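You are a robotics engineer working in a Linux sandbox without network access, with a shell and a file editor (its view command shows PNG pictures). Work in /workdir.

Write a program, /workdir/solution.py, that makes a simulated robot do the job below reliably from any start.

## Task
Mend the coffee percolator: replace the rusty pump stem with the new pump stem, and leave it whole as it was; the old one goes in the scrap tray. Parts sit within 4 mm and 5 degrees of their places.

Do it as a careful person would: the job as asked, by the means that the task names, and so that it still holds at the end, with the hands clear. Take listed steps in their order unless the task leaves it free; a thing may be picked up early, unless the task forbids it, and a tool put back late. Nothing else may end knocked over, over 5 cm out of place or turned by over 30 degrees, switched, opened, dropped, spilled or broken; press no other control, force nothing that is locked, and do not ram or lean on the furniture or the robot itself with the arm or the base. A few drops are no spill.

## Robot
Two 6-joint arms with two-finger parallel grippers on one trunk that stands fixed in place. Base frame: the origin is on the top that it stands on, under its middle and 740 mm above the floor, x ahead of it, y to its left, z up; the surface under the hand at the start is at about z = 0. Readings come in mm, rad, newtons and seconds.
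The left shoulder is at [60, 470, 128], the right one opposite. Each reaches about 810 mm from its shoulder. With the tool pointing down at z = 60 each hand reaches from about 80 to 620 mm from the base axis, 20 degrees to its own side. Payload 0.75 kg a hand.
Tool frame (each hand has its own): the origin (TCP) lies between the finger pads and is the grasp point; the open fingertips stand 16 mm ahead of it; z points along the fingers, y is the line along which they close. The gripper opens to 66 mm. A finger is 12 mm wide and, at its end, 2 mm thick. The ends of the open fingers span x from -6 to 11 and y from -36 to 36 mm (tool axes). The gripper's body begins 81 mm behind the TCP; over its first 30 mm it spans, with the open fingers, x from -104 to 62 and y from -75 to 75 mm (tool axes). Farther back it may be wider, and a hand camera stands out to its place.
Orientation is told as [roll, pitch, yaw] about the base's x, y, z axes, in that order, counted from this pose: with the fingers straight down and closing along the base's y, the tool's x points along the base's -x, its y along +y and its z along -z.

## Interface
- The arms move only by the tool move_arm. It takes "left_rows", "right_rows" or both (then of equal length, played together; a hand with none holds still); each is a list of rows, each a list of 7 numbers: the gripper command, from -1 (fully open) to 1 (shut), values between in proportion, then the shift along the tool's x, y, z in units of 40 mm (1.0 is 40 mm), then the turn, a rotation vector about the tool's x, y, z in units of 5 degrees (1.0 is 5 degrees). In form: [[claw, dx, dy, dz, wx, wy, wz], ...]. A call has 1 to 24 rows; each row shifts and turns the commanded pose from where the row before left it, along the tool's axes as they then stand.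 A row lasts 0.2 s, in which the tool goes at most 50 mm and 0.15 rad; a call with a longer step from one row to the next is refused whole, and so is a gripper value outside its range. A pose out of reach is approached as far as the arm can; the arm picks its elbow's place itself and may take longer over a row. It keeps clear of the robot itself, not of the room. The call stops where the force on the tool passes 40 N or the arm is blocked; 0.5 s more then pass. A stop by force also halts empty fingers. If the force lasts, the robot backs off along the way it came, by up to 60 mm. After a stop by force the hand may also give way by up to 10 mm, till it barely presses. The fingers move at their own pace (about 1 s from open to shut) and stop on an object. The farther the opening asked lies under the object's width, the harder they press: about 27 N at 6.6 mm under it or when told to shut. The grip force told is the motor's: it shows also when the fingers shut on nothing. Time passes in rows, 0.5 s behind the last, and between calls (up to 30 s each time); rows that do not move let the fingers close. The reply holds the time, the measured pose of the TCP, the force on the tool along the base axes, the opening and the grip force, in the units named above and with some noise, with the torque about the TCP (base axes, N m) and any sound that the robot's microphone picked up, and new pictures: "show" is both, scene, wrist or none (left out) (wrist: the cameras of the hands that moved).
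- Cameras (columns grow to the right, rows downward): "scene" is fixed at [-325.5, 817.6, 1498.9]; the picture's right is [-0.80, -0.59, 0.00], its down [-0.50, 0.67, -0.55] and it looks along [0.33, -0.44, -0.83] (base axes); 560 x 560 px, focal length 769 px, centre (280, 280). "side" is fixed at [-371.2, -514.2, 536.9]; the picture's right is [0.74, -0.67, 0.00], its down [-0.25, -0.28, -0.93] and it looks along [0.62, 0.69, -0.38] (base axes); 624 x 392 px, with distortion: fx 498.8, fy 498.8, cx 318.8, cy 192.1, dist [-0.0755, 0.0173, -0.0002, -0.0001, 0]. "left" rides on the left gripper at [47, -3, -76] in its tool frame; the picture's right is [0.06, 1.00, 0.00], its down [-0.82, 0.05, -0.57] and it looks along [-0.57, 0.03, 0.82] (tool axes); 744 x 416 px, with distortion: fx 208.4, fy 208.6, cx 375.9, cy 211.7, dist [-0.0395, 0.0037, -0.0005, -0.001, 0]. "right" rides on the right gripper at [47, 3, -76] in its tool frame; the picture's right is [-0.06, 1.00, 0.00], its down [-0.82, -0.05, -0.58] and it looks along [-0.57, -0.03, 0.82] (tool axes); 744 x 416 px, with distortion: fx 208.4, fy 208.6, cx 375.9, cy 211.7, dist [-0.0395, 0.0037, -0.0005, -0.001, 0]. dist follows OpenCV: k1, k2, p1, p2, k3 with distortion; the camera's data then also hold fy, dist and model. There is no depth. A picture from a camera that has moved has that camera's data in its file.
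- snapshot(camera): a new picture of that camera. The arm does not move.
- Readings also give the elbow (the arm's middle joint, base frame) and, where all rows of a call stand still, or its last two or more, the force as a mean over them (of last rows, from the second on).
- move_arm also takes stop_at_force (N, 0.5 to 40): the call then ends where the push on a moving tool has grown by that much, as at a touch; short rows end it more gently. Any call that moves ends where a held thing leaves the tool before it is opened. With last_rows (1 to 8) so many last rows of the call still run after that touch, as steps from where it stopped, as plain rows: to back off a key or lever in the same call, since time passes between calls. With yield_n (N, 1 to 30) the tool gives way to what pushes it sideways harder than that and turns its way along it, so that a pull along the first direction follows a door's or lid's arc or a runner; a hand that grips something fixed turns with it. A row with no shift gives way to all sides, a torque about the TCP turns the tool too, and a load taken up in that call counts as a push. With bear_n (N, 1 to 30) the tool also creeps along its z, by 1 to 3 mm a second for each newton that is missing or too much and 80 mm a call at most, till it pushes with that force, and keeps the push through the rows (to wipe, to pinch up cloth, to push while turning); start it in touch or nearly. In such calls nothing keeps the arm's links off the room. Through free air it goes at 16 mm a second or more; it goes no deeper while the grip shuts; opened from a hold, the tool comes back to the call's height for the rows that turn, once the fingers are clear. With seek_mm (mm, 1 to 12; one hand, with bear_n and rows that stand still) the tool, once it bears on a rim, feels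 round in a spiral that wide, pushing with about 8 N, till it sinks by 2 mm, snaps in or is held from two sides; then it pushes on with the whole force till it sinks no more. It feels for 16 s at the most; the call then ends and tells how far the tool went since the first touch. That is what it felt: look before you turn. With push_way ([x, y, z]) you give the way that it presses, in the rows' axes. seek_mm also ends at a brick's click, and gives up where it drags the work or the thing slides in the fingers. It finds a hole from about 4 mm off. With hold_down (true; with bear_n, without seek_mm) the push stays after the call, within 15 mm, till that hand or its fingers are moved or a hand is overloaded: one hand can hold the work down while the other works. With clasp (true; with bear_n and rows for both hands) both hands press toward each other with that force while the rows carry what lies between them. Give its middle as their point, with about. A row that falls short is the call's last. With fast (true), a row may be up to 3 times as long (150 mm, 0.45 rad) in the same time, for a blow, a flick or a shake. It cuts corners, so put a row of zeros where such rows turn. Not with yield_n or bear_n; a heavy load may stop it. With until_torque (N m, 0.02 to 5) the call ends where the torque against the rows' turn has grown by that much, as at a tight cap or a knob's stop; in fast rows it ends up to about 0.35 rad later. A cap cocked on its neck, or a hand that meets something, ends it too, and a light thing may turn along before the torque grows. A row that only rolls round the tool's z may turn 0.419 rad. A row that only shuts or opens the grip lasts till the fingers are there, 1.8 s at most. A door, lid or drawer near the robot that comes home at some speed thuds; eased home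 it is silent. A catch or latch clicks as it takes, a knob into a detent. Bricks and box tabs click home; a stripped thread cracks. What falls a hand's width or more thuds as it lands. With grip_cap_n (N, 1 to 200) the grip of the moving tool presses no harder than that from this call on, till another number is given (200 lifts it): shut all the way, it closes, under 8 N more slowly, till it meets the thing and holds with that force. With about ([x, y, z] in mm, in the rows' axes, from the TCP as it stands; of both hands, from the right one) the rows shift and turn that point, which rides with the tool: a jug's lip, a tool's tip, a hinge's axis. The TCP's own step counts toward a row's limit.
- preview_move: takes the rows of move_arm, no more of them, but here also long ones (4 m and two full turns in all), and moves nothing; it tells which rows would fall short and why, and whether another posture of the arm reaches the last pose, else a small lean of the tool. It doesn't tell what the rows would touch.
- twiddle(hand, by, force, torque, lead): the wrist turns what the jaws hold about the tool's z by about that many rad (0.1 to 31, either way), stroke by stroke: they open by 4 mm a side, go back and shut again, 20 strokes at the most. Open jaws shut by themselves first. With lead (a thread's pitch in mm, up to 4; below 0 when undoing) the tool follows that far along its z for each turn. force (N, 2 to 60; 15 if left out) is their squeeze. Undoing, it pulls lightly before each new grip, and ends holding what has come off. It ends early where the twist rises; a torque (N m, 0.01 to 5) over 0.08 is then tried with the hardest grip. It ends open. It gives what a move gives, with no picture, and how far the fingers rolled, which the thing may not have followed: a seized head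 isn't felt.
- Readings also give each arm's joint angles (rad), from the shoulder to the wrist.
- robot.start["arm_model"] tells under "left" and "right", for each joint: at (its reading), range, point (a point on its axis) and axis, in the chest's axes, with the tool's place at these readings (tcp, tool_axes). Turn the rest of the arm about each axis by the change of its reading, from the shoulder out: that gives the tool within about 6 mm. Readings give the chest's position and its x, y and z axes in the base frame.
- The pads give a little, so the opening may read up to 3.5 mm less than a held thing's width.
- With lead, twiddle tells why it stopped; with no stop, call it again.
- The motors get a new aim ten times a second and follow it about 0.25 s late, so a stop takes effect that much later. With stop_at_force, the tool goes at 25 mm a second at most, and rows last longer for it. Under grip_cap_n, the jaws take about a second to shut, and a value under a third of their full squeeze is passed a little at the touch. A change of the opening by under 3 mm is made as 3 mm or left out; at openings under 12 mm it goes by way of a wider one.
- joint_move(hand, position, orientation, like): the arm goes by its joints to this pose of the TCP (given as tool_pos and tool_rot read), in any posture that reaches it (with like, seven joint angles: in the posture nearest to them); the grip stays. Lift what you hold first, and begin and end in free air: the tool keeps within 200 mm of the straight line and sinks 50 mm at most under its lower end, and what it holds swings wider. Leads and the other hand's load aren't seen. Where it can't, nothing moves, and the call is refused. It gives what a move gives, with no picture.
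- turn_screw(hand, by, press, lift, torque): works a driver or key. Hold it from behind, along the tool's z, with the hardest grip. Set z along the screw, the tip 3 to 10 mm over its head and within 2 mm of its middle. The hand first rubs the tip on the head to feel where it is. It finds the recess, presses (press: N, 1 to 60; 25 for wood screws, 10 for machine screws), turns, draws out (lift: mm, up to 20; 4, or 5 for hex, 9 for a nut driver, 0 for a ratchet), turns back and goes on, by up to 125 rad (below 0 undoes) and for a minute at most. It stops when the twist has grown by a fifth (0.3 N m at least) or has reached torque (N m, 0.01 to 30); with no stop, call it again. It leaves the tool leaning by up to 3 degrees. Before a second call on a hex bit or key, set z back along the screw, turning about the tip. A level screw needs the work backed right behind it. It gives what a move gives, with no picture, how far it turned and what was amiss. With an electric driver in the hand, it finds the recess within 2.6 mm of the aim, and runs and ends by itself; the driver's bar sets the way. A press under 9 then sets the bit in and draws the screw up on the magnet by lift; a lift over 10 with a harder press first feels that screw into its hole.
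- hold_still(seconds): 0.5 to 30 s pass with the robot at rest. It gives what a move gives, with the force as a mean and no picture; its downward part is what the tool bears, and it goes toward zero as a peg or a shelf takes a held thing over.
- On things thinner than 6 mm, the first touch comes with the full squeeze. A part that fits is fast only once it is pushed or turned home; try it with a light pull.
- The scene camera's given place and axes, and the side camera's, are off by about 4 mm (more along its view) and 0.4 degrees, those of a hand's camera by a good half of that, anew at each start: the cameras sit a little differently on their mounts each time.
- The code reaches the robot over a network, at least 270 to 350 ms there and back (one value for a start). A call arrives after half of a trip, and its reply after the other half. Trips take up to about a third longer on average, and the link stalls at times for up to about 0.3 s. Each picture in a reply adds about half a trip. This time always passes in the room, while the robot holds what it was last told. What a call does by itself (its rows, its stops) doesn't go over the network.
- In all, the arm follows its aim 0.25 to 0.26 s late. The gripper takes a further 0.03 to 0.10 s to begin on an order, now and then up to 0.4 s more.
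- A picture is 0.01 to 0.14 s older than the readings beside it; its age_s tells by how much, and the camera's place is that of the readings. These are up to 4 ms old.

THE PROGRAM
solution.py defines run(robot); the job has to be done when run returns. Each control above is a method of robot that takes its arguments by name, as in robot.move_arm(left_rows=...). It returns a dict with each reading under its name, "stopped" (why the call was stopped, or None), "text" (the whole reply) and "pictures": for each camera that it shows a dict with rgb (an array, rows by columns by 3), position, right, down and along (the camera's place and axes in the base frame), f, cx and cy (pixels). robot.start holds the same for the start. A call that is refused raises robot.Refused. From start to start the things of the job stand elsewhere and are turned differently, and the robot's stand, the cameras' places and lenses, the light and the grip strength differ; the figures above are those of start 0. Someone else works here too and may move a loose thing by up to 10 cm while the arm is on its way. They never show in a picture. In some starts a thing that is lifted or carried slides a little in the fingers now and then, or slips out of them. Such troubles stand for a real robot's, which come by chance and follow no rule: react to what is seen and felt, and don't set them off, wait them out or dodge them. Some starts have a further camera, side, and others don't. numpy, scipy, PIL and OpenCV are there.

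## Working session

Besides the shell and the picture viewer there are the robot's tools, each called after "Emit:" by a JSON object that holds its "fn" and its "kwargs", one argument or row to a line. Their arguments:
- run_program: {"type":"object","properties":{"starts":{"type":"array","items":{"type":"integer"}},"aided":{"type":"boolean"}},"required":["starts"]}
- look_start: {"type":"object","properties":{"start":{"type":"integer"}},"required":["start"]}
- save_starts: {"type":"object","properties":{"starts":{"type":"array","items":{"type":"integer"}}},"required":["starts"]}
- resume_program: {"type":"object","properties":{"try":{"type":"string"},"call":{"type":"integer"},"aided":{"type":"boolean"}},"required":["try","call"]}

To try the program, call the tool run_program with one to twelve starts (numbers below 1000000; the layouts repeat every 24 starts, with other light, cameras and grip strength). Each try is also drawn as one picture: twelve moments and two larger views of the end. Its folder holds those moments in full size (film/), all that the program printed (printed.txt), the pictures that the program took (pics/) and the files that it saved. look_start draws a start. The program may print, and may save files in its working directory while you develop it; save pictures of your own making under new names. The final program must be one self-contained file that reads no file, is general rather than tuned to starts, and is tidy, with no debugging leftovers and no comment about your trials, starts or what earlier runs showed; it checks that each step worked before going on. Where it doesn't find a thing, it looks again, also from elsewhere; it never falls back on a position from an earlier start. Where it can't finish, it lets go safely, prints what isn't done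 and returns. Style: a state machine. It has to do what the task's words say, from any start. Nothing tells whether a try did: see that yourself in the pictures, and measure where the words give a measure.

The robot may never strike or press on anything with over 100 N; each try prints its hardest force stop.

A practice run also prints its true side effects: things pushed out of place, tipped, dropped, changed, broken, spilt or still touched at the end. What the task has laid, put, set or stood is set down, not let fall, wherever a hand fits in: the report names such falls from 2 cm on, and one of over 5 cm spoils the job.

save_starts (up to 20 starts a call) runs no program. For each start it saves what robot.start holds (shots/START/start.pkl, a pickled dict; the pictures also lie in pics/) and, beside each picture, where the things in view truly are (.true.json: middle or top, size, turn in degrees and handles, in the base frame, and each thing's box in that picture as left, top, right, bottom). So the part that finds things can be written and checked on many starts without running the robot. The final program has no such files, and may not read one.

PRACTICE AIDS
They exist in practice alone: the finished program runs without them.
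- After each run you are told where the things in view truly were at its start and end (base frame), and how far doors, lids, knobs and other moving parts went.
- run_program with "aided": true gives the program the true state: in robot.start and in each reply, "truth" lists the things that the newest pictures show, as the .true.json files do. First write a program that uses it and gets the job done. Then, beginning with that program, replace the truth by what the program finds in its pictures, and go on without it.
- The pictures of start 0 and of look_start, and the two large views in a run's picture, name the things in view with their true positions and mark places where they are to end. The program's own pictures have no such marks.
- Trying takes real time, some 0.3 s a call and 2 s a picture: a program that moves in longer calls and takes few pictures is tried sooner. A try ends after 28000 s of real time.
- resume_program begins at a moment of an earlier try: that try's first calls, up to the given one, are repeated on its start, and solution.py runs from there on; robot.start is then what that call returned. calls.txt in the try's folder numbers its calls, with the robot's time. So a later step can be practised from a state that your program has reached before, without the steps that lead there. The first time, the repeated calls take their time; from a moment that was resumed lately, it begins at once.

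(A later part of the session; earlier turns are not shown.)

```bash
cd /workdir; cat src/00_head.py src/10_view.py src/20_parts.py
```

```text
"""Mend the coffee percolator: swap its rusty pump stem for the new one.

Lid, spreader and basket are lifted out and parked on the table, the rusty stem
is stood in the scrap tray, and the percolator is built up again round the new
stem. The arms are soft and their readings are off by millimetres and degrees,
so every grasp and every fit is guided by the hand's own camera.

Lengths are in mm, in the base frame.
"""
from collections import namedtuple

import cv2
import numpy as np
from scipy import ndimage
from scipy.spatial.transform import Rotation

UP = np.array([0.0, 0.0, 1.0])


def unit(v):
    return v / np.linalg.norm(v, axis=-1, keepdims=True)


def turn(rotvec):
    return Rotation.from_rotvec(rotvec).as_matrix()


def turn_onto(a, b):
    """The shortest rotation that takes direction a onto direction b."""
    axis = np.cross(a, b)
    sine = np.linalg.norm(axis)
    return turn(axis * np.arctan2(sine, a @ b) / sine) if sine > 1e-9 else np.eye(3)


def angle_between(a, b):
    return np.degrees(np.arccos(np.clip(a @ b, -1.0, 1.0)))


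def apart(a, b):
    """Distance seen from above."""
    return np.linalg.norm(np.asarray(a)[..., :2] - np.asarray(b)[..., :2], axis=-1)


def at_height(place, z):
    return np.array([place[0], place[1], z], float)


def ramp(value, zero, one):
    return np.clip((value - zero) / (one - zero), 0.0, 1.0)


def grid(middle, reach, step):
    """Points on the table's plane, in a square round middle."""
    steps = np.arange(-round(reach / step), round(reach / step) + 1) * float(step)
    return np.stack(np.meshgrid(middle[0] + steps, middle[1] + steps, 0.0, indexing="ij"), -1).reshape(-1, 3)


def circle(radius, count, z=0.0):
    a = np.arange(count) * 2 * np.pi / count
    return np.stack([radius * np.cos(a), radius * np.sin(a), np.full(count, z)], -1)


class Pose(namedtuple("Pose", "foot axis")):
    """Where a round part is: the middle of its underside, and its axis."""

    def point(self, height):
        return self.foot + height * self.axis

    def place(self, points):
        return points @ turn_onto(UP, self.axis).T + self.foot

    def lean(self):
        return angle_between(self.axis, UP)


def upright(place, z=0.0):
    return Pose(at_height(place, z), UP)


# ---------------------------------------------------------------- pictures

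class View:
    """A picture together with the place and axes of its camera."""

    def __init__(self, picture, position=None, axes=None):
        self.rgb = np.asarray(picture["rgb"], np.float32)[..., :3] / 255
        self.position = np.array(picture["position"], float) if position is None else position
        self.axes = self.axes_of(picture) if axes is None else axes
        self.focal = np.array([picture["f"], picture.get("fy", picture["f"])], float)
        self.centre = np.array([picture["cx"], picture["cy"]], float)
        self.dist = np.array(picture.get("dist", np.zeros(5)), float)
        self.clear = np.ones(self.rgb.shape[:2], np.uint8)
        self.discs = []
        self._maps = {}

    @staticmethod
    def axes_of(picture):
        u, _, vt = np.linalg.svd(np.array([picture[k] for k in ("right", "down", "along")], float))
        return u @ vt

    def pixel(self, points):
        c = (points - self.position) @ self.axes.T
        depth = np.maximum(c[..., 2], 1e-3)
        x, y = c[..., 0] / depth, c[..., 1] / depth
        k1, k2, p1, p2, k3 = self.dist
        r2 = np.minimum(x * x + y * y, 7.0)
        gain = 1 + r2 * (k1 + r2 * (k2 + r2 * k3))
        u = x * gain + 2 * p1 * x * y + p2 * (r2 + 2 * x * x)
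        v = y * gain + p1 * (r2 + 2 * y * y) + 2 * p2 * x * y
        return np.stack([u, v], -1) * self.focal + self.centre

    def ray(self, pixels):
        (fx, fy), (cx, cy) = self.focal, self.centre
        matrix = np.array([[fx, 0, cx], [0, fy, cy], [0, 0, 1]])
        flat = cv2.undistortPointsIter(np.asarray(pixels, float).reshape(-1, 1, 2), matrix, self.dist,
                                       None, None, (cv2.TERM_CRITERIA_COUNT, 20, 0))[:, 0]
        return unit(np.c_[flat, np.ones(len(flat))] @ self.axes)

    def on_level(self, pixels, z):
        rays = self.ray(pixels)
        return self.position + rays * ((z - self.position[2]) / np.minimum(rays[:, 2], -1e-3))[:, None]

    def lookup(self, image, pixels):
        """Nearest-pixel values; outside the picture, those of its border."""
        rows, cols = image.shape[:2]
        return image[np.clip(np.rint(pixels[..., 1]), 0, rows - 1).astype(int),
                     np.clip(np.rint(pixels[..., 0]), 0, cols - 1).astype(int)]

    def shows(self, points, pixels, discs=()):
        """Which points lie in the picture, behind neither a finger nor a disc."""
        rows, cols = self.clear.shape
        seen = ((pixels > 2) & (pixels < (cols - 3, rows - 3))).all(-1) & (self.lookup(self.clear, pixels) > 0)
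        return seen & self.unhidden(self.position, points, [*self.discs, *discs])

    @staticmethod
    def unhidden(eye, points, discs):
        seen, lines = np.ones(points.shape[:-1], bool), points - eye
        for middle, normal, radius in discs:
            share = ((middle - eye) @ normal) / np.minimum(lines @ normal, -1e-6)
            off = np.linalg.norm(eye + lines * share[..., None] - middle, axis=-1)
            seen &= ~((share > 0) & (share < 0.995) & (off < radius))
        return seen

    def colour(self, name):
        """How surely each pixel is table, metal, blue, red, rust or lit at all, from 0 to 1."""
        if name not in self._maps:
            soft = cv2.GaussianBlur(self.rgb, (0, 0), 0.7)
            r, g, b = np.log(soft + 0.03).transpose(2, 0, 1)
            light, yellow, red = soft.max(2), (r + g) / 2 - b, r - g
            sample = (yellow > 0.35) & (red > -0.2) & (red < 0.3) & (light > 0.3) & (self.clear > 0)
            if sample.sum() > 2000:
                red, share = red - np.median(red[sample]), yellow / np.median(yellow[sample])
            else:
                share = yellow / 0.65
            neutral = ramp(abs(red), 0.26, 0.16)
            self._maps.update(
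                table=ramp(share, 0.55, 0.78) * ramp(abs(red), 0.18, 0.1) * ramp(light, 0.14, 0.22),
                metal=ramp(share, 0.75, 0.5) * ramp(yellow, -0.5, -0.3) * neutral * ramp(light, 0.14, 0.24),
                blue=ramp(b - r, 0.3, 0.55) * ramp(b - g, 0.08, 0.25),
                red=ramp(red, 0.5, 0.8),
                rust=ramp(red, 0.12, 0.3) * ramp(light, 0.08, 0.16),
                lit=ramp(light, 0.14, 0.26))
        return self._maps[name]

    def share(self, name, points):
        """The share of a colour over the last axis of points, and how many of them are in view."""
        pixels = self.pixel(points)
        seen = self.shows(points, pixels)
        return (self.lookup(self.colour(name), pixels) * seen).mean(-1), seen.mean(-1)

    def slopes(self, blur):
        """Colour slopes along columns and rows, relative to the local brightness."""
        if blur not in self._maps:
            soft = cv2.GaussianBlur(self.rgb, (0, 0), blur)
            scale = blur / (soft.mean(2, keepdims=True) + 0.12)
            self._maps[blur] = np.stack([np.gradient(soft, axis=1) * scale, np.gradient(soft, axis=0) * scale], 2)
        return self._maps[blur]

    def edges(self, pixels, normals, senses, reach):
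        """For each pixel, how far along its normal the nearest strong edge lies (else NaN).

        A sense is the way the colour changes along the normal; zeros take any change."""
        steps = np.arange(-reach - 1.0, reach + 1.01, 0.5)
        line = pixels[:, None] + steps[None, :, None] * normals[:, None]
        side = (normals[:, ::-1] * (1, -1))[:, None]
        profile = 0
        for k in (-1.0, 0.0, 1.0):
            at = (line + k * side).astype(np.float32)
            profile = profile + cv2.remap(self.rgb, at[..., 0], at[..., 1], cv2.INTER_CUBIC,
                                          borderMode=cv2.BORDER_REPLICATE) / 3
        change = ndimage.gaussian_filter1d(profile, 1.2, axis=1, order=1, mode="nearest") * 2
        slope = np.where(senses.any(1)[:, None], np.einsum("nsc,nc->ns", change, senses),
                         np.linalg.norm(change, axis=2))
        strength = slope / (profile.mean(2) + 0.12)
        peak = (slope[:, 1:-1] >= slope[:, :-2]) & (slope[:, 1:-1] > slope[:, 2:])
        merit = np.sqrt(np.maximum(strength[:, 1:-1], 0)) * peak / (1 + 0.5 * (steps[1:-1] / reach) ** 2)
        n, best = np.arange(len(pixels)), merit.argmax(1) + 1
        a, b, c = slope[n, best - 1], slope[n, best], slope[n, best + 1]
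        found = peak[n, best - 1] & (strength[n, best] > 0.045)
        return np.where(found, steps[best] + 0.25 * (a - c) / np.minimum(a - 2 * b + c, -1e-9), np.nan)


def robust_step(predict, state, misses, prior, spread, scale):
    """One Gauss-Newton step that leaves outliers aside. predict(state) is to grow by misses."""
    now = predict(state)
    slope = np.stack([(predict(state + step) - now) / step.sum() for step in np.diag(spread * 1e-3)], 1)
    change = np.zeros(len(state))
    for _ in range(5):
        weight = 1 / (1 + ((misses - slope @ change) / scale) ** 2) ** 2
        normal = slope.T @ (slope * weight[:, None]) + np.diag(spread ** -2.0)
        change = np.linalg.solve(normal, slope.T @ (weight * misses) + (prior - state) / spread ** 2)
    return state + change, misses - slope @ change


# ---------------------------------------------------------------- the parts and their outlines

ANY = np.zeros(3)
LIGHTER = np.full(3, 0.58)
DARKER = -LIGHTER
UNBLUE = np.array([0.75, 0.65, 0.0])

# An edge round the axis; sense is how the colour changes outward; near: only its near side shows.
Ring = namedtuple("Ring", "radius height count sense near", defaults=(ANY, False))
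# The two sides of a round rod.
Rod = namedtuple("Rod", "radius low high count")


class Shape(namedtuple("Shape", "radius height rings rods holes solids", defaults=((), None, ()))):
    """holes: (height, radii of the circles of holes); solids: (height, radius) of discs that hide things."""

    def outline(self, pose, eye):
        """Points on the edges, the way outward at each, the edges' tangents, senses and numbers."""
        to_eye = eye - pose.foot
        toward = unit(to_eye - (to_eye @ pose.axis) * pose.axis + (1e-6, 0, 0))
        across = np.cross(pose.axis, toward)
        pieces = []
        for ring in self.rings:
            a = np.linspace(-0.7, 0.7, ring.count) if ring.near else np.arange(ring.count) * 2 * np.pi / ring.count
            out = np.outer(np.cos(a), toward) + np.outer(np.sin(a), across)
            pieces.append((pose.point(ring.height) + ring.radius * out, out, np.cross(pose.axis, out), ring.sense))
        for rod in self.rods:
            out = np.repeat([across, -across], rod.count, 0)
            heights = np.tile(np.linspace(rod.low, rod.high, rod.count), 2)[:, None]
            pieces.append((pose.point(heights) + rod.radius * out, out, np.tile(pose.axis, (len(out), 1)), ANY))
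        columns = [(p, out, tangent, np.tile(sense, (len(p), 1)), np.full(len(p), number))
                   for number, (p, out, tangent, sense) in enumerate(pieces)]
        return [np.concatenate(column) for column in zip(*columns)]

    def discs(self, pose, margin=0.0):
        return [(pose.point(height), pose.axis, radius + margin) for height, radius in self.solids]


POT = Shape(58.0, 125.0, [Ring(53.8, 125, 120, LIGHTER), Ring(49.9, 125, 60), Ring(57.8, 1, 20, ANY, True)],
            solids=[(125, 53.3)])
LID = Shape(54.5, 49.0, [Ring(54.5, 8, 140, UNBLUE)], solids=[(8, 54.0), (25, 11), (35, 14), (44, 12)])
SPREADER = Shape(45.0, 15.0, [Ring(45.1, 3, 110), Ring(9.3, 15, 20), Ring(5.5, 15, 16, LIGHTER)],
                 holes=(3, 15 + 4.81 * np.arange(6)), solids=[(3, 44.6), (9, 9), (15, 5)])
BASKET = Shape(44.0, 40.0, [Ring(44, 40, 110), Ring(40.8, 40, 50), Ring(8.6, 40, 20), Ring(5.4, 40, 16, LIGHTER)],
               holes=(3, 13 + 4.8 * np.arange(6)), solids=[(0, 42), (20, 43), (39, 43.5)])
STEM = Shape(25.0, 118.0, [Ring(25, 2, 60), Ring(12, 56, 30), Ring(4.2, 117, 20)],
             [Rod(4.4, 64, 112, 12)], solids=[(56, 11.5)] + [(h, 4.0) for h in range(60, 117, 7)])

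Sighting = namedtuple("Sighting", "pose support points holes")


def outline_in(view, shape, pose):
    """The outline's points, with their pixels, normals, senses and edge numbers, and which ones show."""
    points, out, tangents, senses, numbers = shape.outline(pose, view.position)
    pixels = view.pixel(points)
    normals = unit(view.pixel(points + 0.01 * tangents) - pixels)[:, ::-1] * (1, -1)
    normals *= np.sign(((view.pixel(points + 0.01 * out) - pixels) * normals).sum(1))[:, None]
    return points, pixels, normals, senses, numbers, view.shows(points, pixels, shape.discs(pose))


def match_outline(view, shape, pose, shifts, blur):
    """For each shift of the pose, how well the outline lies on edges of the picture."""
    points, _, normals, senses, _, _ = outline_in(view, shape, pose)
    own = View.unhidden(view.position, points, shape.discs(pose))
    keep = np.nonzero(own)[0][::2]
    moved, normals, senses = points[keep] + shifts[:, None], normals[keep], senses[keep]
    pixels = view.pixel(moved)
    slopes = view.lookup(view.slopes(blur), pixels)
    across = np.einsum("snkc,nk->snc", slopes, normals)
    along = np.linalg.norm(np.einsum("snkc,nk->snc", slopes, normals[:, ::-1] * (1, -1)), axis=-1)
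    edge = np.where(senses.any(1), (across * senses).sum(-1), np.linalg.norm(across, axis=-1))
    seen = view.shows(moved, pixels)
    return (np.tanh(np.maximum(edge - 1.5 * along, 0) / 0.15) * seen).sum(1) / (seen.sum(1) + 0.15 * len(keep))


def dark_spots(view, shape, pose):
    """The pixels of the perforations, where the part has any."""
    height, radii = shape.holes
    blob = ndimage.gaussian_laplace(np.log(view.rgb.mean(2) + 0.03), 1.1)
    v, u = np.nonzero((blob == ndimage.maximum_filter(blob, 3)) & (blob > 0.05))
    inner = (u > 1) & (v > 1) & (u < blob.shape[1] - 2) & (v < blob.shape[0] - 2)
    u, v = u[inner], v[inner]
    top, left, right, above, below = blob[v, u], blob[v, u - 1], blob[v, u + 1], blob[v - 1, u], blob[v + 1, u]
    bend_u, bend_v = left + right - 2 * top - 1e-9, above + below - 2 * top - 1e-9
    pixels = np.c_[u + 0.5 * (left - right) / bend_u, v + 0.5 * (above - below) / bend_v]
    is_round = (bend_u / bend_v > 0.4) & (bend_u / bend_v < 2.5) & (view.lookup(view.clear, pixels) > 0)
    pixels = pixels[is_round]
    if not len(pixels):
        return pixels
    out = hole_radii(view, view.ray(pixels), pose, height)
    return pixels[(out > radii[0] - 1.5) & (out < radii[-1] + 1.5)]


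def hole_radii(view, rays, pose, height):
    middle = pose.point(height)
    reach = ((middle - view.position) @ pose.axis) / np.minimum(rays @ pose.axis, -1e-3)
    return np.linalg.norm(view.position + rays * reach[:, None] - middle, axis=1)


def fit_outline(view, shape, pose, expected, give, reaches=(5, 3, 2, 1.5)):
    """Draw the outline onto the picture's edges. give: how far height and lean may be from those expected."""
    pivot = shape.rings[0].height

    def pose_of(state):
        axis = unit(np.r_[state[3:], 1.0])
        return Pose(state[:3] - pivot * axis, axis)

    def state_of(p):
        return np.r_[p.point(pivot), p.axis[:2] / p.axis[2]]

    state, prior = state_of(pose), state_of(expected)
    prior[:2] = state[:2]
    spread = np.r_[30.0, 30.0, give[0], np.radians([give[1]] * 2)]
    rays, support, count, holes = np.zeros((0, 3)), 0.0, 0, 0
    for round_, reach in enumerate(reaches):
        _, pixels, normals, senses, numbers, seen = outline_in(view, shape, pose_of(state))
        if seen.sum() < 12:
            return Sighting(pose_of(state), 0.0, 0, 0)
        misses = np.full(len(seen), np.nan)
        misses[seen] = view.edges(pixels[seen], normals[seen], senses[seen], reach)
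        used = np.isfinite(misses)
        if shape.holes and round_ == len(reaches) - 2:
            spots = dark_spots(view, shape, pose_of(state))
            rays = view.ray(spots) if len(spots) else rays
        scale = view.focal[0] / np.linalg.norm(state[:3] - view.position)

        def predict(s):
            p = pose_of(s)
            along = (view.pixel(shape.outline(p, view.position)[0][used]) * normals[used]).sum(1)
            return np.r_[along, scale * hole_radii(view, rays, p, shape.holes[0])] if len(rays) else along

        wanted = misses[used]
        if len(rays):
            off = shape.holes[1] - hole_radii(view, rays, pose_of(state), shape.holes[0])[:, None]
            wanted = np.r_[wanted, scale * off[np.arange(len(off)), abs(off).argmin(1)]]
        state, left = robust_step(predict, state, wanted, prior, spread, max(0.8, 0.6 * reach))
        good = abs(left[:used.sum()]) < 1.0
        main = numbers == 0
        count, holes = int(good.sum()), int((abs(left[used.sum():]) < 0.45).sum())
        support = good[main[used]].sum() / max((seen & main).sum(), 0.2 * main.sum())
    return Sighting(pose_of(state), support, count, holes)


def sight(view, shape, expected, reach, give):
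    """Find a part within reach of where it is expected."""
    step = float(np.clip(reach / 12, 1.0, 4.0))
    rises = np.arange(-2, 3) * give[0] * 0.8 if give[0] > 2 else [0.0]
    shifts = np.concatenate([grid((0, 0), reach, step) + rise * UP for rise in rises])
    size = view.focal[0] / np.linalg.norm(expected.point(shape.rings[0].height) - view.position)
    blur = float(np.clip(np.round(step * size), 2, 6) / 2)
    scores = match_outline(view, shape, expected, shifts, blur)
    found = []
    for _ in range(3):
        best = shifts[scores.argmax()]
        found.append(fit_outline(view, shape, Pose(expected.foot + best, expected.axis), expected, give))
        scores[np.linalg.norm((shifts - best) * (1, 1, 0.4), axis=1) < 2 * step + 1] = -1
    return max(found, key=lambda s: s.points + s.holes)
```

```bash
cd /workdir; cat src/25_find.py src/30_arm.py
```

```text
# ---------------------------------------------------------------- rough finding, by colour, in any camera

TRAY_HALF = 80.0


def facing(view, places, offsets):
    """Points given as (toward the camera, across, up) from each place."""
    toward = unit((view.position - places) * (1, 1, 0) + (1e-6, 0, 0))
    across = np.cross(UP, toward)
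    offsets = np.asarray(offsets, float)
    return places[:, None] + offsets[:, :1] * toward[:, None] + offsets[:, 1:2] * across[:, None] + offsets[:, 2:] * UP


def pot_score(view, places):
    body = np.concatenate([circle(47, 8, z) for z in (8, 45, 85, 120)])
    beside = [(0, y, z) for y in (-72, 72) for z in (30, 70, 120)] + [(-68, y, 140) for y in (-30, 0, 30)]
    before = [(72, 0, 0), (64, 35, 0), (64, -35, 0)]
    blue, _ = view.share("blue", facing(view, places, body))
    table, _ = view.share("table", facing(view, places, body))
    spill, _ = view.share("blue", facing(view, places, beside + before))
    ground, _ = view.share("table", facing(view, places, beside + before))
    return blue * (1 + 0.5 * ground - 1.5 * spill) - table


def tray_score(view, places):
    red, _ = view.share("red", places[:, None] + np.r_[circle(30, 8, 10), circle(62, 16, 15)])
    spill, _ = view.share("red", places[:, None] + circle(125, 16, 15))
    return red - spill


def flat_score(view, places, colours, radius, height):
    """A round patch of these colours, with the table all round it."""
    patch = places[:, None] + np.r_[circle(0.45 * radius, 6, height), circle(0.78 * radius, 12, height)]
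    rim = facing(view, places, np.r_[circle(radius + 11, 12), circle(radius + 24, 12)])
    inside = np.minimum(sum(view.share(name, patch)[0] for name in colours), 1.0)
    spill = sum(view.share(name, rim)[0] for name in colours)
    return inside * (0.4 + 0.6 * view.share("table", rim)[0]) - spill


def stem_score(view, places, colours=("metal",)):
    top = places[:, None] + np.r_[circle(7, 4, 56), circle(1, 2, 117)]
    return flat_score(view, places, colours, 25, 4) * (0.75 + 0.25 * sum(view.share(c, top)[0] for c in colours))


def peaks(places, scores, least, spacing, count=3):
    """The best places that are well apart, as (score, place)."""
    scores, found = scores.copy(), []
    while len(found) < count and scores.max() > least:
        best = scores.argmax()
        near = apart(places, places[best]) < spacing
        top = near & (scores > 0.92 * scores[best])
        found.append((scores[best], places[top].mean(0)))
        scores[near] = -np.inf
    return found


# ---------------------------------------------------------------- one arm with its hand and camera

FINGERS_DOWN = np.diag([-1.0, 1.0, -1.0])
FULL_OPENING = 66.0
# The outline of a finger as its camera sees it, in tool axes, with y counted from the pad.
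FINGER = np.array([[15.07, 18.36, -18.69], [9.06, 0.09, 16.04], [-0.95, -0.15, 15.4], [-23.72, 6.27, -45.63]])
FINGER_BACK = np.array([[-24.0, 8.0, -70.0], [25.0, 90.0, -62.0], [24.0, 62.0, -40.0], [18.0, 30.0, -27.0]])


class Trouble(Exception):
    """A step did not work."""


class Arm:
    """Poses are those read, but turned about the TCP by the hand's skew, so that upright things look upright."""

    def __init__(self, robot, side):
        self.robot, self.side = robot, side
        start = robot.start
        joints = np.array(start["arm_model"][side]["point"], float)
        self.shoulder = joints[1] + start["chest position"]
        self.stretch = np.linalg.norm(joints[3] - joints[1]) + np.linalg.norm(joints[5] - joints[3]) - 18
        self.hand_length = np.linalg.norm(start["arm_model"][side]["tcp"] - joints[5])
        self.home = self.shoulder + (230, 0, 190)
        self.skew, self.skews = np.eye(3), []
        self.read(start)
        self.aim = (self.tcp, self.read_axes)
        self.claw = -1.0
        picture = start["pictures"][side]
        self.lens = self.read_axes.T @ (picture["position"] - self.tcp)
        self.lens_axes = View.axes_of(picture) @ self.read_axes
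        self.lens_error = None

    def read(self, reply):
        self.tcp = np.array(reply[self.side + "_tool_pos"], float)
        self.read_axes = Rotation.from_euler("xyz", reply[self.side + "_tool_rot"]).as_matrix() @ FINGERS_DOWN
        self.opening = reply[self.side + "_grip_width"]

    @property
    def axes(self):
        return self.read_axes @ self.skew

    def to_hand(self, pose):
        return Pose(self.axes.T @ (pose.foot - self.tcp), self.axes.T @ pose.axis)

    def from_hand(self, pose):
        return Pose(self.tcp + self.axes @ pose.foot, self.axes @ pose.axis)

    # -- seeing

    def look(self):
        return self.view_of(self.robot.snapshot(camera=self.side)["pictures"][self.side])

    def view_of(self, picture):
        self.read_axes = View.axes_of(picture).T @ self.lens_axes
        self.tcp = picture["position"] - self.read_axes @ self.lens
        if self.lens_error is None:
            self.lens_error = self.measure_lens(picture)
        lens = self.lens + (0 if self.lens_error is None else self.lens_error)
        fingers = View(picture, lens, self.lens_axes)
        view = View(picture, self.tcp + self.axes @ lens, self.lens_axes @ self.axes.T)
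        for sign in (-1, 1):
            corners = (np.r_[FINGER, FINGER_BACK] + (0, self.opening / 2, 0)) * (1, sign, 1)
            cv2.fillPoly(view.clear, [np.rint(fingers.pixel(corners)).astype(np.int32)], 0)
        view.clear = cv2.erode(view.clear, np.ones((7, 7), np.uint8))
        return view

    def again(self, view):
        """The same picture, with the skew as it is now known."""
        view.position = self.tcp + self.axes @ (self.lens + (0 if self.lens_error is None else self.lens_error))
        view.axes = self.lens_axes @ self.axes.T
        return view

    def measure_lens(self, picture):
        """How far the camera sits off its given place, from where it sees the fingers; None if unsure."""
        view = View(picture, self.lens, self.lens_axes)
        sides = np.diff(FINGER, axis=0)
        points = (FINGER[:-1, None] + sides[:, None] * np.linspace(0.12, 0.88, 12)[:, None]).reshape(-1, 3)
        points, tangents = points + (0, self.opening / 2, 0), np.repeat(sides, 12, 0)
        points, tangents = np.r_[points * (1, -1, 1), points], np.r_[tangents * (1, -1, 1), tangents]
        error = np.zeros(3)
        for reach in (16, 12, 8, 5, 3, 2):
            pixels = view.pixel(points - error)
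            normals = unit(view.pixel(points - error + 0.01 * tangents) - pixels)[:, ::-1] * (1, -1)
            normals[len(points) // 2:] *= -1
            misses = view.edges(pixels, normals, np.tile(LIGHTER, (len(points), 1)), reach)
            used = np.isfinite(misses)
            error, left = robust_step(lambda e: (view.pixel(points[used] - e) * normals[used]).sum(1), error,
                                      misses[used], np.zeros(3), np.full(3, 3.0), max(0.8, 0.6 * reach))
        return error if (abs(left) < 0.8).sum() > 0.7 * len(points) else None

    def level(self, pose, trust=1.0):
        """Learn the hand's skew from a thing known to stand upright; returns the thing's mended pose."""
        in_hand = self.to_hand(pose)
        self.skew = self.read_axes.T @ turn_onto(pose.axis, unit(trust * UP + (1 - trust) * pose.axis)) @ self.axes
        self.skews = [s for s in self.skews if apart(s[0], self.tcp) > 60] + [(self.tcp, self.skew)]
        return self.from_hand(in_hand)

    # -- reach

    def attitude(self, place, tilt, swing=0.0):
        """Tool axes with the fingers leaning by tilt degrees away from the shoulder."""
        way = np.asarray(place)[:2] - self.shoulder[:2]
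        heading = np.degrees(np.arctan2(way[1], way[0])) + swing
        return Rotation.from_euler("yz", [-tilt, heading], degrees=True).as_matrix() @ FINGERS_DOWN

    def within_reach(self, tcp, read_axes):
        """The nearest place to tcp, at the same height, that the wrist can serve."""
        wrist = tcp - self.hand_length * read_axes[:, 2] - self.shoulder
        room = np.sqrt(max((self.stretch + 8) ** 2 - wrist[2] ** 2, 0))
        return tcp - unit(wrist * (1, 1, 0)) * max(np.linalg.norm(wrist[:2]) - room, 0)

    def tilt_for(self, place, z):
        """The least lean of the hand, in degrees, with which the TCP gets to height z over place."""
        out = apart(place, self.shoulder)
        for tilt in range(10, 41, 2):
            sine, cosine = np.sin(np.radians(tilt)), np.cos(np.radians(tilt))
            wrist = np.hypot(out - self.hand_length * sine, z + self.hand_length * cosine - self.shoulder[2])
            if out > 200 and wrist < self.stretch:
                return tilt
        return np.inf

    # -- moving

    def rows_to(self, tcp, read_axes, pace):
        (start, axes), rows = self.aim, []
        twist = Rotation.from_matrix(axes.T @ read_axes).as_rotvec()
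        count = int(max(1, np.ceil(np.linalg.norm(tcp - start) / pace), np.ceil(np.linalg.norm(twist) / 0.11)))
        for k in range(count):
            shift = (axes @ turn(twist * k / count)).T @ (tcp - start) / count
            rows.append([self.claw, *(shift / 40).tolist(), *(np.degrees(twist) / count / 5).tolist()])
        return rows

    def play(self, rows, **options):
        """Run rows; returns why they were stopped, or None."""
        for first in range(0, len(rows), 24):
            reply = self.robot.move_arm(**{self.side + "_rows": rows[first:first + 24]}, show="none", **options)
            self.read(reply)
            if reply["stopped"] or "short" in reply["text"]:
                self.aim = (self.tcp, self.read_axes)
                return reply["stopped"] or "out of reach"
        return None

    def command(self, poses, pace, **options):
        rows = []
        for tcp, read_axes in poses:
            tcp = self.within_reach(tcp, read_axes)
            rows += self.rows_to(tcp, read_axes, pace)
            self.aim = (tcp, read_axes)
        return self.play(rows, **options)

    def follow(self, poses, pace):
        stopped = self.command(poses, pace)
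        if stopped:
            raise Trouble(f"the {self.side} arm was stopped: {stopped}")

    def travel(self, tcp, axes, over, pace=32.0):
        """Up to the height over, across, and down to tcp."""
        if self.skews:
            self.skew = min(self.skews, key=lambda s: apart(s[0], tcp))[1]
        here, poses = self.aim[0], []
        goal = (np.asarray(tcp, float), axes @ self.skew.T)
        if here[2] < over - 5:
            poses.append((at_height(here, over), self.aim[1]))
        if goal[0][2] < over - 5:
            poses.append((at_height(tcp, over), goal[1]))
        self.follow(poses + [goal], pace)

    def nudge(self, shift, axes=None, pace=14.0):
        """Move by shift from where the hand is; the aim keeps its lead over the soft joints."""
        aim_axes = self.aim[1] if axes is None else axes @ self.axes.T @ self.aim[1]
        self.follow([(self.aim[0] + shift, aim_axes)], pace)

    def feel_down(self, depth, pace=2.5, force=7.0):
        """Sink by depth at the most; tells whether something was touched."""
        stopped = self.command([(self.aim[0] - depth * UP, self.aim[1])], pace, stop_at_force=force)
        return bool(stopped)

    def set_opening(self, opening):
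        self.claw = float(np.clip(1 - 2 * opening / FULL_OPENING, -1, 1))

    def grip(self, opening):
        self.set_opening(opening)
        self.play([[self.claw, 0, 0, 0, 0, 0, 0]] * 2)
        return self.opening

    def go_home(self):
        if apart(self.tcp, self.home) > 30 or self.tcp[2] < self.home[2] - 40:
            self.set_opening(FULL_OPENING)
            self.travel(self.home, self.attitude(self.home, 5), over=max(self.tcp[2], 235), pace=40.0)
```

```bash
cd /workdir; cat src/40_job.py
```

```text
# ---------------------------------------------------------------- the job

CLEAR = 152.0  # a carried part's underside passes over the open pot and a standing stem at this height
STEM_TIP = Shape(25.0, 118.0, [Ring(4.2, 117, 24), Ring(12, 56, 24)], [Rod(4.4, 70, 112, 10)], solids=STEM.solids)


class Part:
    def __init__(self, name, shape, seat, grip, width, opening, where):
        self.name, self.shape = name, shape
        self.seat = seat        # height of its underside in the percolator
        self.grip = grip        # height of the TCP over its underside when it is held
        self.width = width      # what the fingers then read
        self.opening = opening  # how wide they come
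        self.where = where      # "pot", "table", "tray" or "hand"
        self.pose = None        # where it stands, or its pose in the hand

    @property
    def carry_height(self):
        return CLEAR + self.grip


class Job:
    def __init__(self, robot):
        self.robot = robot
        self.arms = [Arm(robot, "left"), Arm(robot, "right")]
        self.lid = Part("lid", LID, 118, 39, 27.8, 56, "pot")
        self.spreader = Part("spreader", SPREADER, 100, 21.5, 18.9, 38, "pot")
        self.basket = Part("basket", BASKET, 60, 41, 16.6, 36, "pot")
        self.old = Part("rusty stem", STEM, 4, 107, 8.1, 36, "pot")
        self.new = Part("new stem", STEM, 4, 107, 8.1, 44, "table")
        self.parts = [self.lid, self.spreader, self.basket, self.old, self.new]
        self.pot = self.tray = None
        self.room_views, self.hand_views = [], []

    # -- finding

    def look_round(self):
        self.room_views = [View(self.robot.snapshot(camera=name)["pictures"][name])
                           for name in ("scene", "side") if name in self.robot.start["pictures"]]

    def rough_places(self, score, step, least, views):
        places = grid((250, 0), 620, step)
        places = places[(places[:, 0] > -160) & (places[:, 0] < 680) & (apart(places, (0, 0)) > 75)]
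        found = sorted((p for view in views for p in peaks(places, score(view, places), least, 90)), key=lambda p: -p[0])
        return [p for k, (_, p) in enumerate(found) if all(apart(p, q) > 45 for _, q in found[:k])]

    def survey(self):
        start = self.robot.start["pictures"]
        first = [View(start[name]) for name in ("scene", "side") if name in start]
        self.hand_views = [arm.view_of(start[arm.side]) for arm in self.arms]
        for arm in self.arms:
            arm.go_home()
            self.hand_views.append(arm.look())
        self.look_round()
        self.room_views += first
        self.pot = upright(self.rough_places(pot_score, 12, 0.6, self.room_views)[0])
        self.tray = self.rough_places(tray_score, 15, 0.5, self.room_views)[0]
        self.new.pose = upright(self.rough_places(stem_score, 7, 0.3, self.room_views + self.hand_views)[0])

    def free_spot(self, part, arms, cost, most_tilt):
        """A clear place on the table that these arms reach."""
        places = grid((250, 0), 700, 10)
        side = int(np.sqrt(len(places)))
        table = np.max([v.share("table", places[:, None])[0] for v in self.room_views + self.hand_views], 0) > 0.5
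        free = ndimage.binary_closing(table.reshape(side, side), iterations=1)
        by_tray = (apart(places, self.tray) < 1.5 * TRAY_HALF).reshape(side, side)
        room = ndimage.distance_transform_edt(free | by_tray).ravel() * 10
        tall = part.grip > 90
        gaps = [room - part.shape.radius - 25, apart(places, self.tray) - 135 - part.shape.radius,
                apart(places, self.pot.foot) - (160 if tall else 230), apart(places, (0, 0)) - 170, places[:, 0] - 110]
        gaps += [apart(places, arm.shoulder) - 235 for arm in self.arms]
        for other in self.parts:
            if other is not part and other.where == "table":
                wide = 150 if other.shape is STEM and not tall else other.shape.radius + part.shape.radius + 30
                gaps.append(apart(places, other.pose.foot) - wide)
        costs = np.where(np.min(gaps, 0) > 0, cost(places) + 4 * np.maximum(140 - room, 0), np.inf)
        for k in np.argsort(costs)[:np.isfinite(costs).sum()]:
            if all(arm.tilt_for(places[k], part.carry_height) <= most_tilt for arm in arms):
                return places[k]
        raise Trouble(f"there is no clear place for the {part.name}")

    # -- seeing from close by

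    def see_pot(self, arm, view, reach, level=False):
        seen = sight(view, POT, upright(self.pot.foot, self.pot.foot[2]), reach, (5 if reach > 10 else 2, 4 if level else 0.05))
        if seen.support < 0.6:
            raise Trouble("the pot is not where it was")
        self.pot = arm.level(seen.pose) if level else seen.pose

    def see(self, arm, part, reach):
        """The pose of a part that stands in the pot or on the table."""
        view = arm.look()
        give = (6 if reach > 10 else 2, 4)
        if part.where == "pot" and part is not self.lid:
            in_hand = arm.to_hand(Pose(view.position, UP))
            self.see_pot(arm, view, reach, level=part.shape is STEM)
            expected = Pose(self.pot.point(part.seat), UP)
            if part.shape is STEM:
                view = arm.again(view)
                seen = sight(view, STEM_TIP, expected, 8, (0.5, 1.5))
                return seen.pose if seen.support > 0.5 else expected
            seen = sight(view, part.shape, expected, 6, (2, 4))
        else:
            expected = Pose(self.pot.point(part.seat), UP) if part.where == "pot" else upright(part.pose.foot, part.pose.foot[2])
            seen = sight(view, part.shape, expected, reach, give)
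        if seen.support < 0.55:
            raise Trouble(f"the {part.name} is not where it was")
        pose = arm.level(seen.pose)
        if part.where == "pot" and part is self.lid:
            self.pot = upright(pose.foot, pose.foot[2] - part.seat)
        elif part.where != "pot":
            part.pose = pose
        return pose

    def see_held(self, arm, part, view):
        """Measure how the part sits in the hand, and let it hide what is behind it."""
        seen = sight(view, part.shape, arm.from_hand(part.pose), 5, (2.5, 4))
        if seen.support < 0.5:
            raise Trouble(f"the {part.name} is not in the hand as it was")
        part.pose = arm.to_hand(seen.pose)
        view.discs = part.shape.discs(seen.pose, 2.0) + [(seen.pose.point(2), seen.pose.axis, part.shape.radius + 1.5)]

    # -- handling

    def clear_way(self, arm):
        for other in self.arms:
            if other is not arm:
                other.go_home()

    def take(self, arm, part, tilt):
        self.clear_way(arm)
        pose = Pose(self.pot.point(part.seat), UP) if part.where == "pot" else part.pose
        arm.set_opening(FULL_OPENING)
        height = max(pose.foot[2] + part.grip + 75, 125)
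        arm.travel(at_height(pose.foot, height), arm.attitude(pose.foot, tilt), over=205, pace=40.0)
        pose = self.see(arm, part, 60)
        axes = arm.attitude(pose.foot, tilt)
        arm.set_opening(part.opening)
        for rise, reach in ((50, 14), (24, 6)):
            arm.nudge(pose.point(part.grip + rise) - arm.tcp, axes)
            pose = self.see(arm, part, reach)
        for rise in (11, 0):
            arm.nudge(pose.point(part.grip + rise) - arm.tcp, pace=7.0)
        if arm.tcp[2] > pose.point(part.grip)[2] + 2:
            arm.nudge(pose.point(part.grip) - arm.tcp)
        in_hand = arm.to_hand(pose)
        if abs(arm.grip(0) - part.width) > 2.5:
            raise Trouble(f"the fingers missed the {part.name}")
        part.pose, part.where = in_hand, "hand"
        arm.follow([(at_height(arm.aim[0], part.carry_height + 6), arm.aim[1])], 14.0)
        self.see_held(arm, part, arm.look())

    def upright_axes(self, arm, part, place, tilt):
        axes = arm.attitude(place, tilt)
        return turn_onto(axes @ part.pose.axis, UP) @ axes

    def let_go(self, arm, part, where):
        pose = arm.from_hand(part.pose)
        arm.grip(part.width + 16)
        part.pose, part.where = upright(pose.foot, pose.foot[2]), where
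        arm.follow([(at_height(arm.aim[0], pose.foot[2] + part.shape.height + 45), arm.aim[1])], 14.0)

    def set_down(self, arm, part, place, tilt, where="table"):
        axes = self.upright_axes(arm, part, place, tilt)
        arm.travel(place + 22 * UP - axes @ part.pose.foot, axes, over=part.carry_height, pace=25.0)
        if not arm.feel_down(45):
            raise Trouble(f"the {part.name} did not meet the table")
        self.let_go(arm, part, where)
        part.pose = self.see(arm, part, 12)

    def put_in(self, arm, part, tilt):
        stem = part.shape is STEM
        mouth = 125.0 if part is self.lid else 4.0 + 4 if stem else 122.0
        axes = self.upright_axes(arm, part, self.pot.foot, tilt)
        outward = unit((self.pot.foot - arm.shoulder) * (1, 1, 0))
        aside = 35 * outward if part is self.lid else 0
        arm.travel(self.pot.point(CLEAR + 5) + aside - axes @ part.pose.foot, axes, over=part.carry_height, pace=25.0)
        rises = (120, 75, 40, 20, 7) if stem else (20, 12, 5)
        for k, rise in enumerate(rises):
            if k == 0 or part is not self.lid:
                view = arm.look()
                if not stem or rise > 60:
                    self.see_held(arm, part, view)
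                self.see_pot(arm, view, 25 if k == 0 else 5)
            goal = self.pot.point(mouth + rise) + (0 if stem or part is self.lid else self.tip_offset)
            axes = self.upright_axes(arm, part, self.pot.foot, tilt) if k < 2 else arm.axes
            arm.nudge(goal - axes @ part.pose.foot - arm.tcp, axes, pace=8.0)
        self.before = goal - arm.from_hand(part.pose).foot
        arm.feel_down(arm.from_hand(part.pose).foot[2] - self.pot.point(part.seat)[2] + 12, pace=3.0)
        gap = arm.from_hand(part.pose).foot[2] - self.pot.point(part.seat)[2]
        print("put_in", part.name, "before", self.before.round(1), "gap", round(gap, 1))
        if gap > 4:
            raise Trouble(f"the {part.name} did not go in")
        self.let_go(arm, part, "pot")
        pose = self.see(arm, part, 6)
        if stem or part is self.basket:
            tip = pose.point(118) if stem else self.see(arm, self.new, 6).point(118)
            self.tip_offset = (tip - self.pot.foot) * (1, 1, 0)
            print("tip offset", self.tip_offset.round(1))

    def best_arm(self, part, *places):
        tilts = [max(arm.tilt_for(place, part.carry_height) for place in places) for arm in self.arms]
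        return min(zip(self.arms, tilts), key=lambda a: (a[1], apart(a[0].shoulder, places[0])))

    def run(self):
        self.survey()
        print(self.pot, self.tray, self.new.pose)
        for part in (self.lid, self.spreader, self.basket):
            arm, tilt = self.best_arm(part, self.pot.foot)
            self.take(arm, part, tilt)
            spot = self.free_spot(part, [arm], lambda p: apart(p, self.pot.foot) + 0.5 * apart(p, arm.shoulder), tilt)
            self.set_down(arm, part, spot, tilt)
        for part in (self.old, self.new):
            while part.where != ("tray" if part is self.old else "pot"):
                source = self.pot.foot if part.where == "pot" else part.pose.foot
                goal = self.tray if part is self.old else self.pot.foot
                arm, tilt = self.best_arm(part, source, goal)
                if tilt > 24:
                    spot = self.free_spot(part, self.arms, lambda p: np.max([apart(p, a.shoulder) for a in self.arms], 0), 30)
                    arm, tilt = self.best_arm(part, source, spot)
                    self.take(arm, part, tilt)
                    self.set_down(arm, part, spot, tilt)
                elif part is self.old:
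                    self.take(arm, part, tilt)
                    self.set_down(arm, part, at_height(self.tray, 4), tilt, "tray")
                else:
                    self.take(arm, part, tilt)
                    self.put_in(arm, part, tilt)
        for part in (self.basket, self.spreader, self.lid):
            arm, tilt = self.best_arm(part, part.pose.foot, self.pot.foot)
            self.take(arm, part, tilt)
            self.put_in(arm, part, tilt)
        for arm in self.arms:
            arm.go_home()


def run(robot):
    try:
        Job(robot).run()
    except Trouble as trouble:
        print("Not done:", trouble)
```

Emit:
{"fn": "run_program", "kwargs": {
  "starts": [0],
  "aided": true
}}

```text
start 0: the program ran to its end; ended at 223 s after 142 calls; force stops 0; side effects: perc spreader is still touched; picture: runs/008_start0/film.png
truly, at the start (base frame, mm): percolator pot middle [225.0, -14.0, 63.0], turned -22.0 degrees; pump stem middle [336.0, -171.0, 59.0], turned 172.0 degrees; percolator lid middle [218.0, -11.0, 143.0], turned -22.0 degrees; perc scrap top [129.0, 211.0, 4.0], turned -89.0 degrees; leaflet middle [515.0, 109.0, 133.0], turned -93.0 degrees; scrap tray middle [129.0, 211.0, 15.0], turned -89.0 degrees
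truly, at the end (base frame, mm): percolator pot middle [225.0, -14.0, 63.0], turned -22.0 degrees; pump stem middle [218.0, -10.0, 63.0], turned -163.0 degrees; coffee basket middle [218.0, -9.0, 80.0], turned -24.0 degrees; coffee spreader middle [222.0, -19.0, 132.0], turned -25.0 degrees; percolator lid middle [176.0, -242.0, 25.0], turned -29.0 degrees; rusty pump stem middle [137.0, 198.0, 63.0], turned -28.0 degrees; perc scrap top [129.0, 211.0, 4.0], turned -89.0 degrees; scrap tray middle [129.0, 211.0, 15.0], turned -89.0 degrees; leaflet middle [515.0, 109.0, 133.0], turned -93.0 degrees
72 foot [ 274.4 -316.6    1.6] d [ 0.  -0.1  0.7] lean [-0.1  0. ]
  c130 t205.0 r n2 tcp [ 274.2 -315.3   33.9] lag [0.8 3.7 3.8] F [1.2 1.4 5. ] w 38.5 skew [ 0.1  1.8 -0. ]
  c131 t206.2 r n2 tcp [ 273.5 -316.3   22.7] lag [-0.   4.   3.4] F [-0.5  1.2  5.9] w 38.5 skew [ 0.1  1.8 -0. ]
  c132 t207.8 r n2 tcp [ 273.5 -316.2   22.3] lag [-0.   4.1  3. ] F [1.4 2.1 4.7] w 18.9 skew [ 0.1  1.8 -0. ]
  c133 t211.0 r n12 tcp [ 270.7 -321.8  173.4] lag [-2.8 -1.5 -6.1] F [ 0.3  1.3 -6. ] w 18.9 skew [ 0.1  1.8 -0. ]
   #060 pic47 SPREADER r5 sup 0.99 n 90 h 116 foot [ 271.3 -322.4  153. ] d [-0.8  0.3  0.5] lean [0.7 0.5]
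   TRUE [('percopot', [225, -14, 63], 0), ('pumpstem', [218, -10, 63], 0), ('coffebask', [218, -9, 80], 0), ('coffespre', [272, -325, 159], 1), ('percolid', [176, -242, 25], 0), ('rustystem', [137, 198, 63], 0), ('scraptray', [129, 211, 15], 0)]
>> put_in ['right', 'spreader', 10]
  c135 t215.1 r n13 tcp [215.4  -8.6 181.4] lag [ 0.3 -1.7  1. ] F [ -4.3 -12.6  -4.3] w 18.9 skew [ 0.3  1.7 -0.1]
   #061 pic48 SPREADER r5 sup 0.86 n 86 h 116 foot [217.1  -8.1 161.2] d [-0.  -0.1  0.1] lean [-0.   0.1]
   #062 pic48 POT r25 sup 0.88 n 82 h 0 foot [215.1  -6.8   2.5] d [-0.1  0.2 -0.3] lean [ 0. -0.]
  c137 t217.4 r n3 tcp [218.5 -13.2 161.9] lag [ 0.3  1.1 -1.8] F [ 3.2 10.9  3.2] w 18.9 skew [ 0.3  1.7 -0.1]
   #063 pic49 SPREADER r5 sup 0.92 n 87 h 116 foot [219.8 -13.7 140.1] d [0. 0. 0.] lean [0.2 0.8]
   #064 pic49 POT r5 sup 0.83 n 77 h 0 foot [215.   -6.9   2.4] d [-0.2 -0.  -0.1] lean [-0. -0.]
  c139 t219.1 r n1 tcp [217.8 -15.1 153.5] lag [-0.6  1.2 -6.5] F [ 5.3 15.9  2.6] w 18.9 skew [ 0.3  1.7 -0.1]
   #065 pic50 SPREADER r5 sup 0.85 n 85 h 116 foot [219.  -15.5 132.8] d [-0.  0. -0.] lean [0.1 0.4]
   #066 pic50 POT r5 sup 0.83 n 78 h 0 foot [214.9  -7.    2.4] d [-0.1 -0.1 -0.1] lean [-0. -0.]
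  c141 t220.8 r n1 tcp [217.7 -15.  152.3] lag [-1.5  1.4 -4.2] F [ 4.6 15.   2.6] w 18.9 skew [ 0.3  1.7 -0.1]
   !! move_arm stopped in row 6 (right hand): the force on the tool changed by as much as was asked; the commanded pose now lies on the row's line, as far along as the tool got ["stopped in row 6 (right hand): the force on the tool changed by as much as was asked; the commanded pose now lies on the row's line, as far along as the tool got"]
  c142 t222.8 r n14 tcp [218.6 -15.1 147.9] lag [0. 0. 0.] F [-0.9 -1.2 -1. ] w 18.9 skew [ 0.3  1.7 -0.1]
put_in spreader before [ 2.1 -0.5 -2.4] gap 25.0
Not done: the spreader did not go in
```

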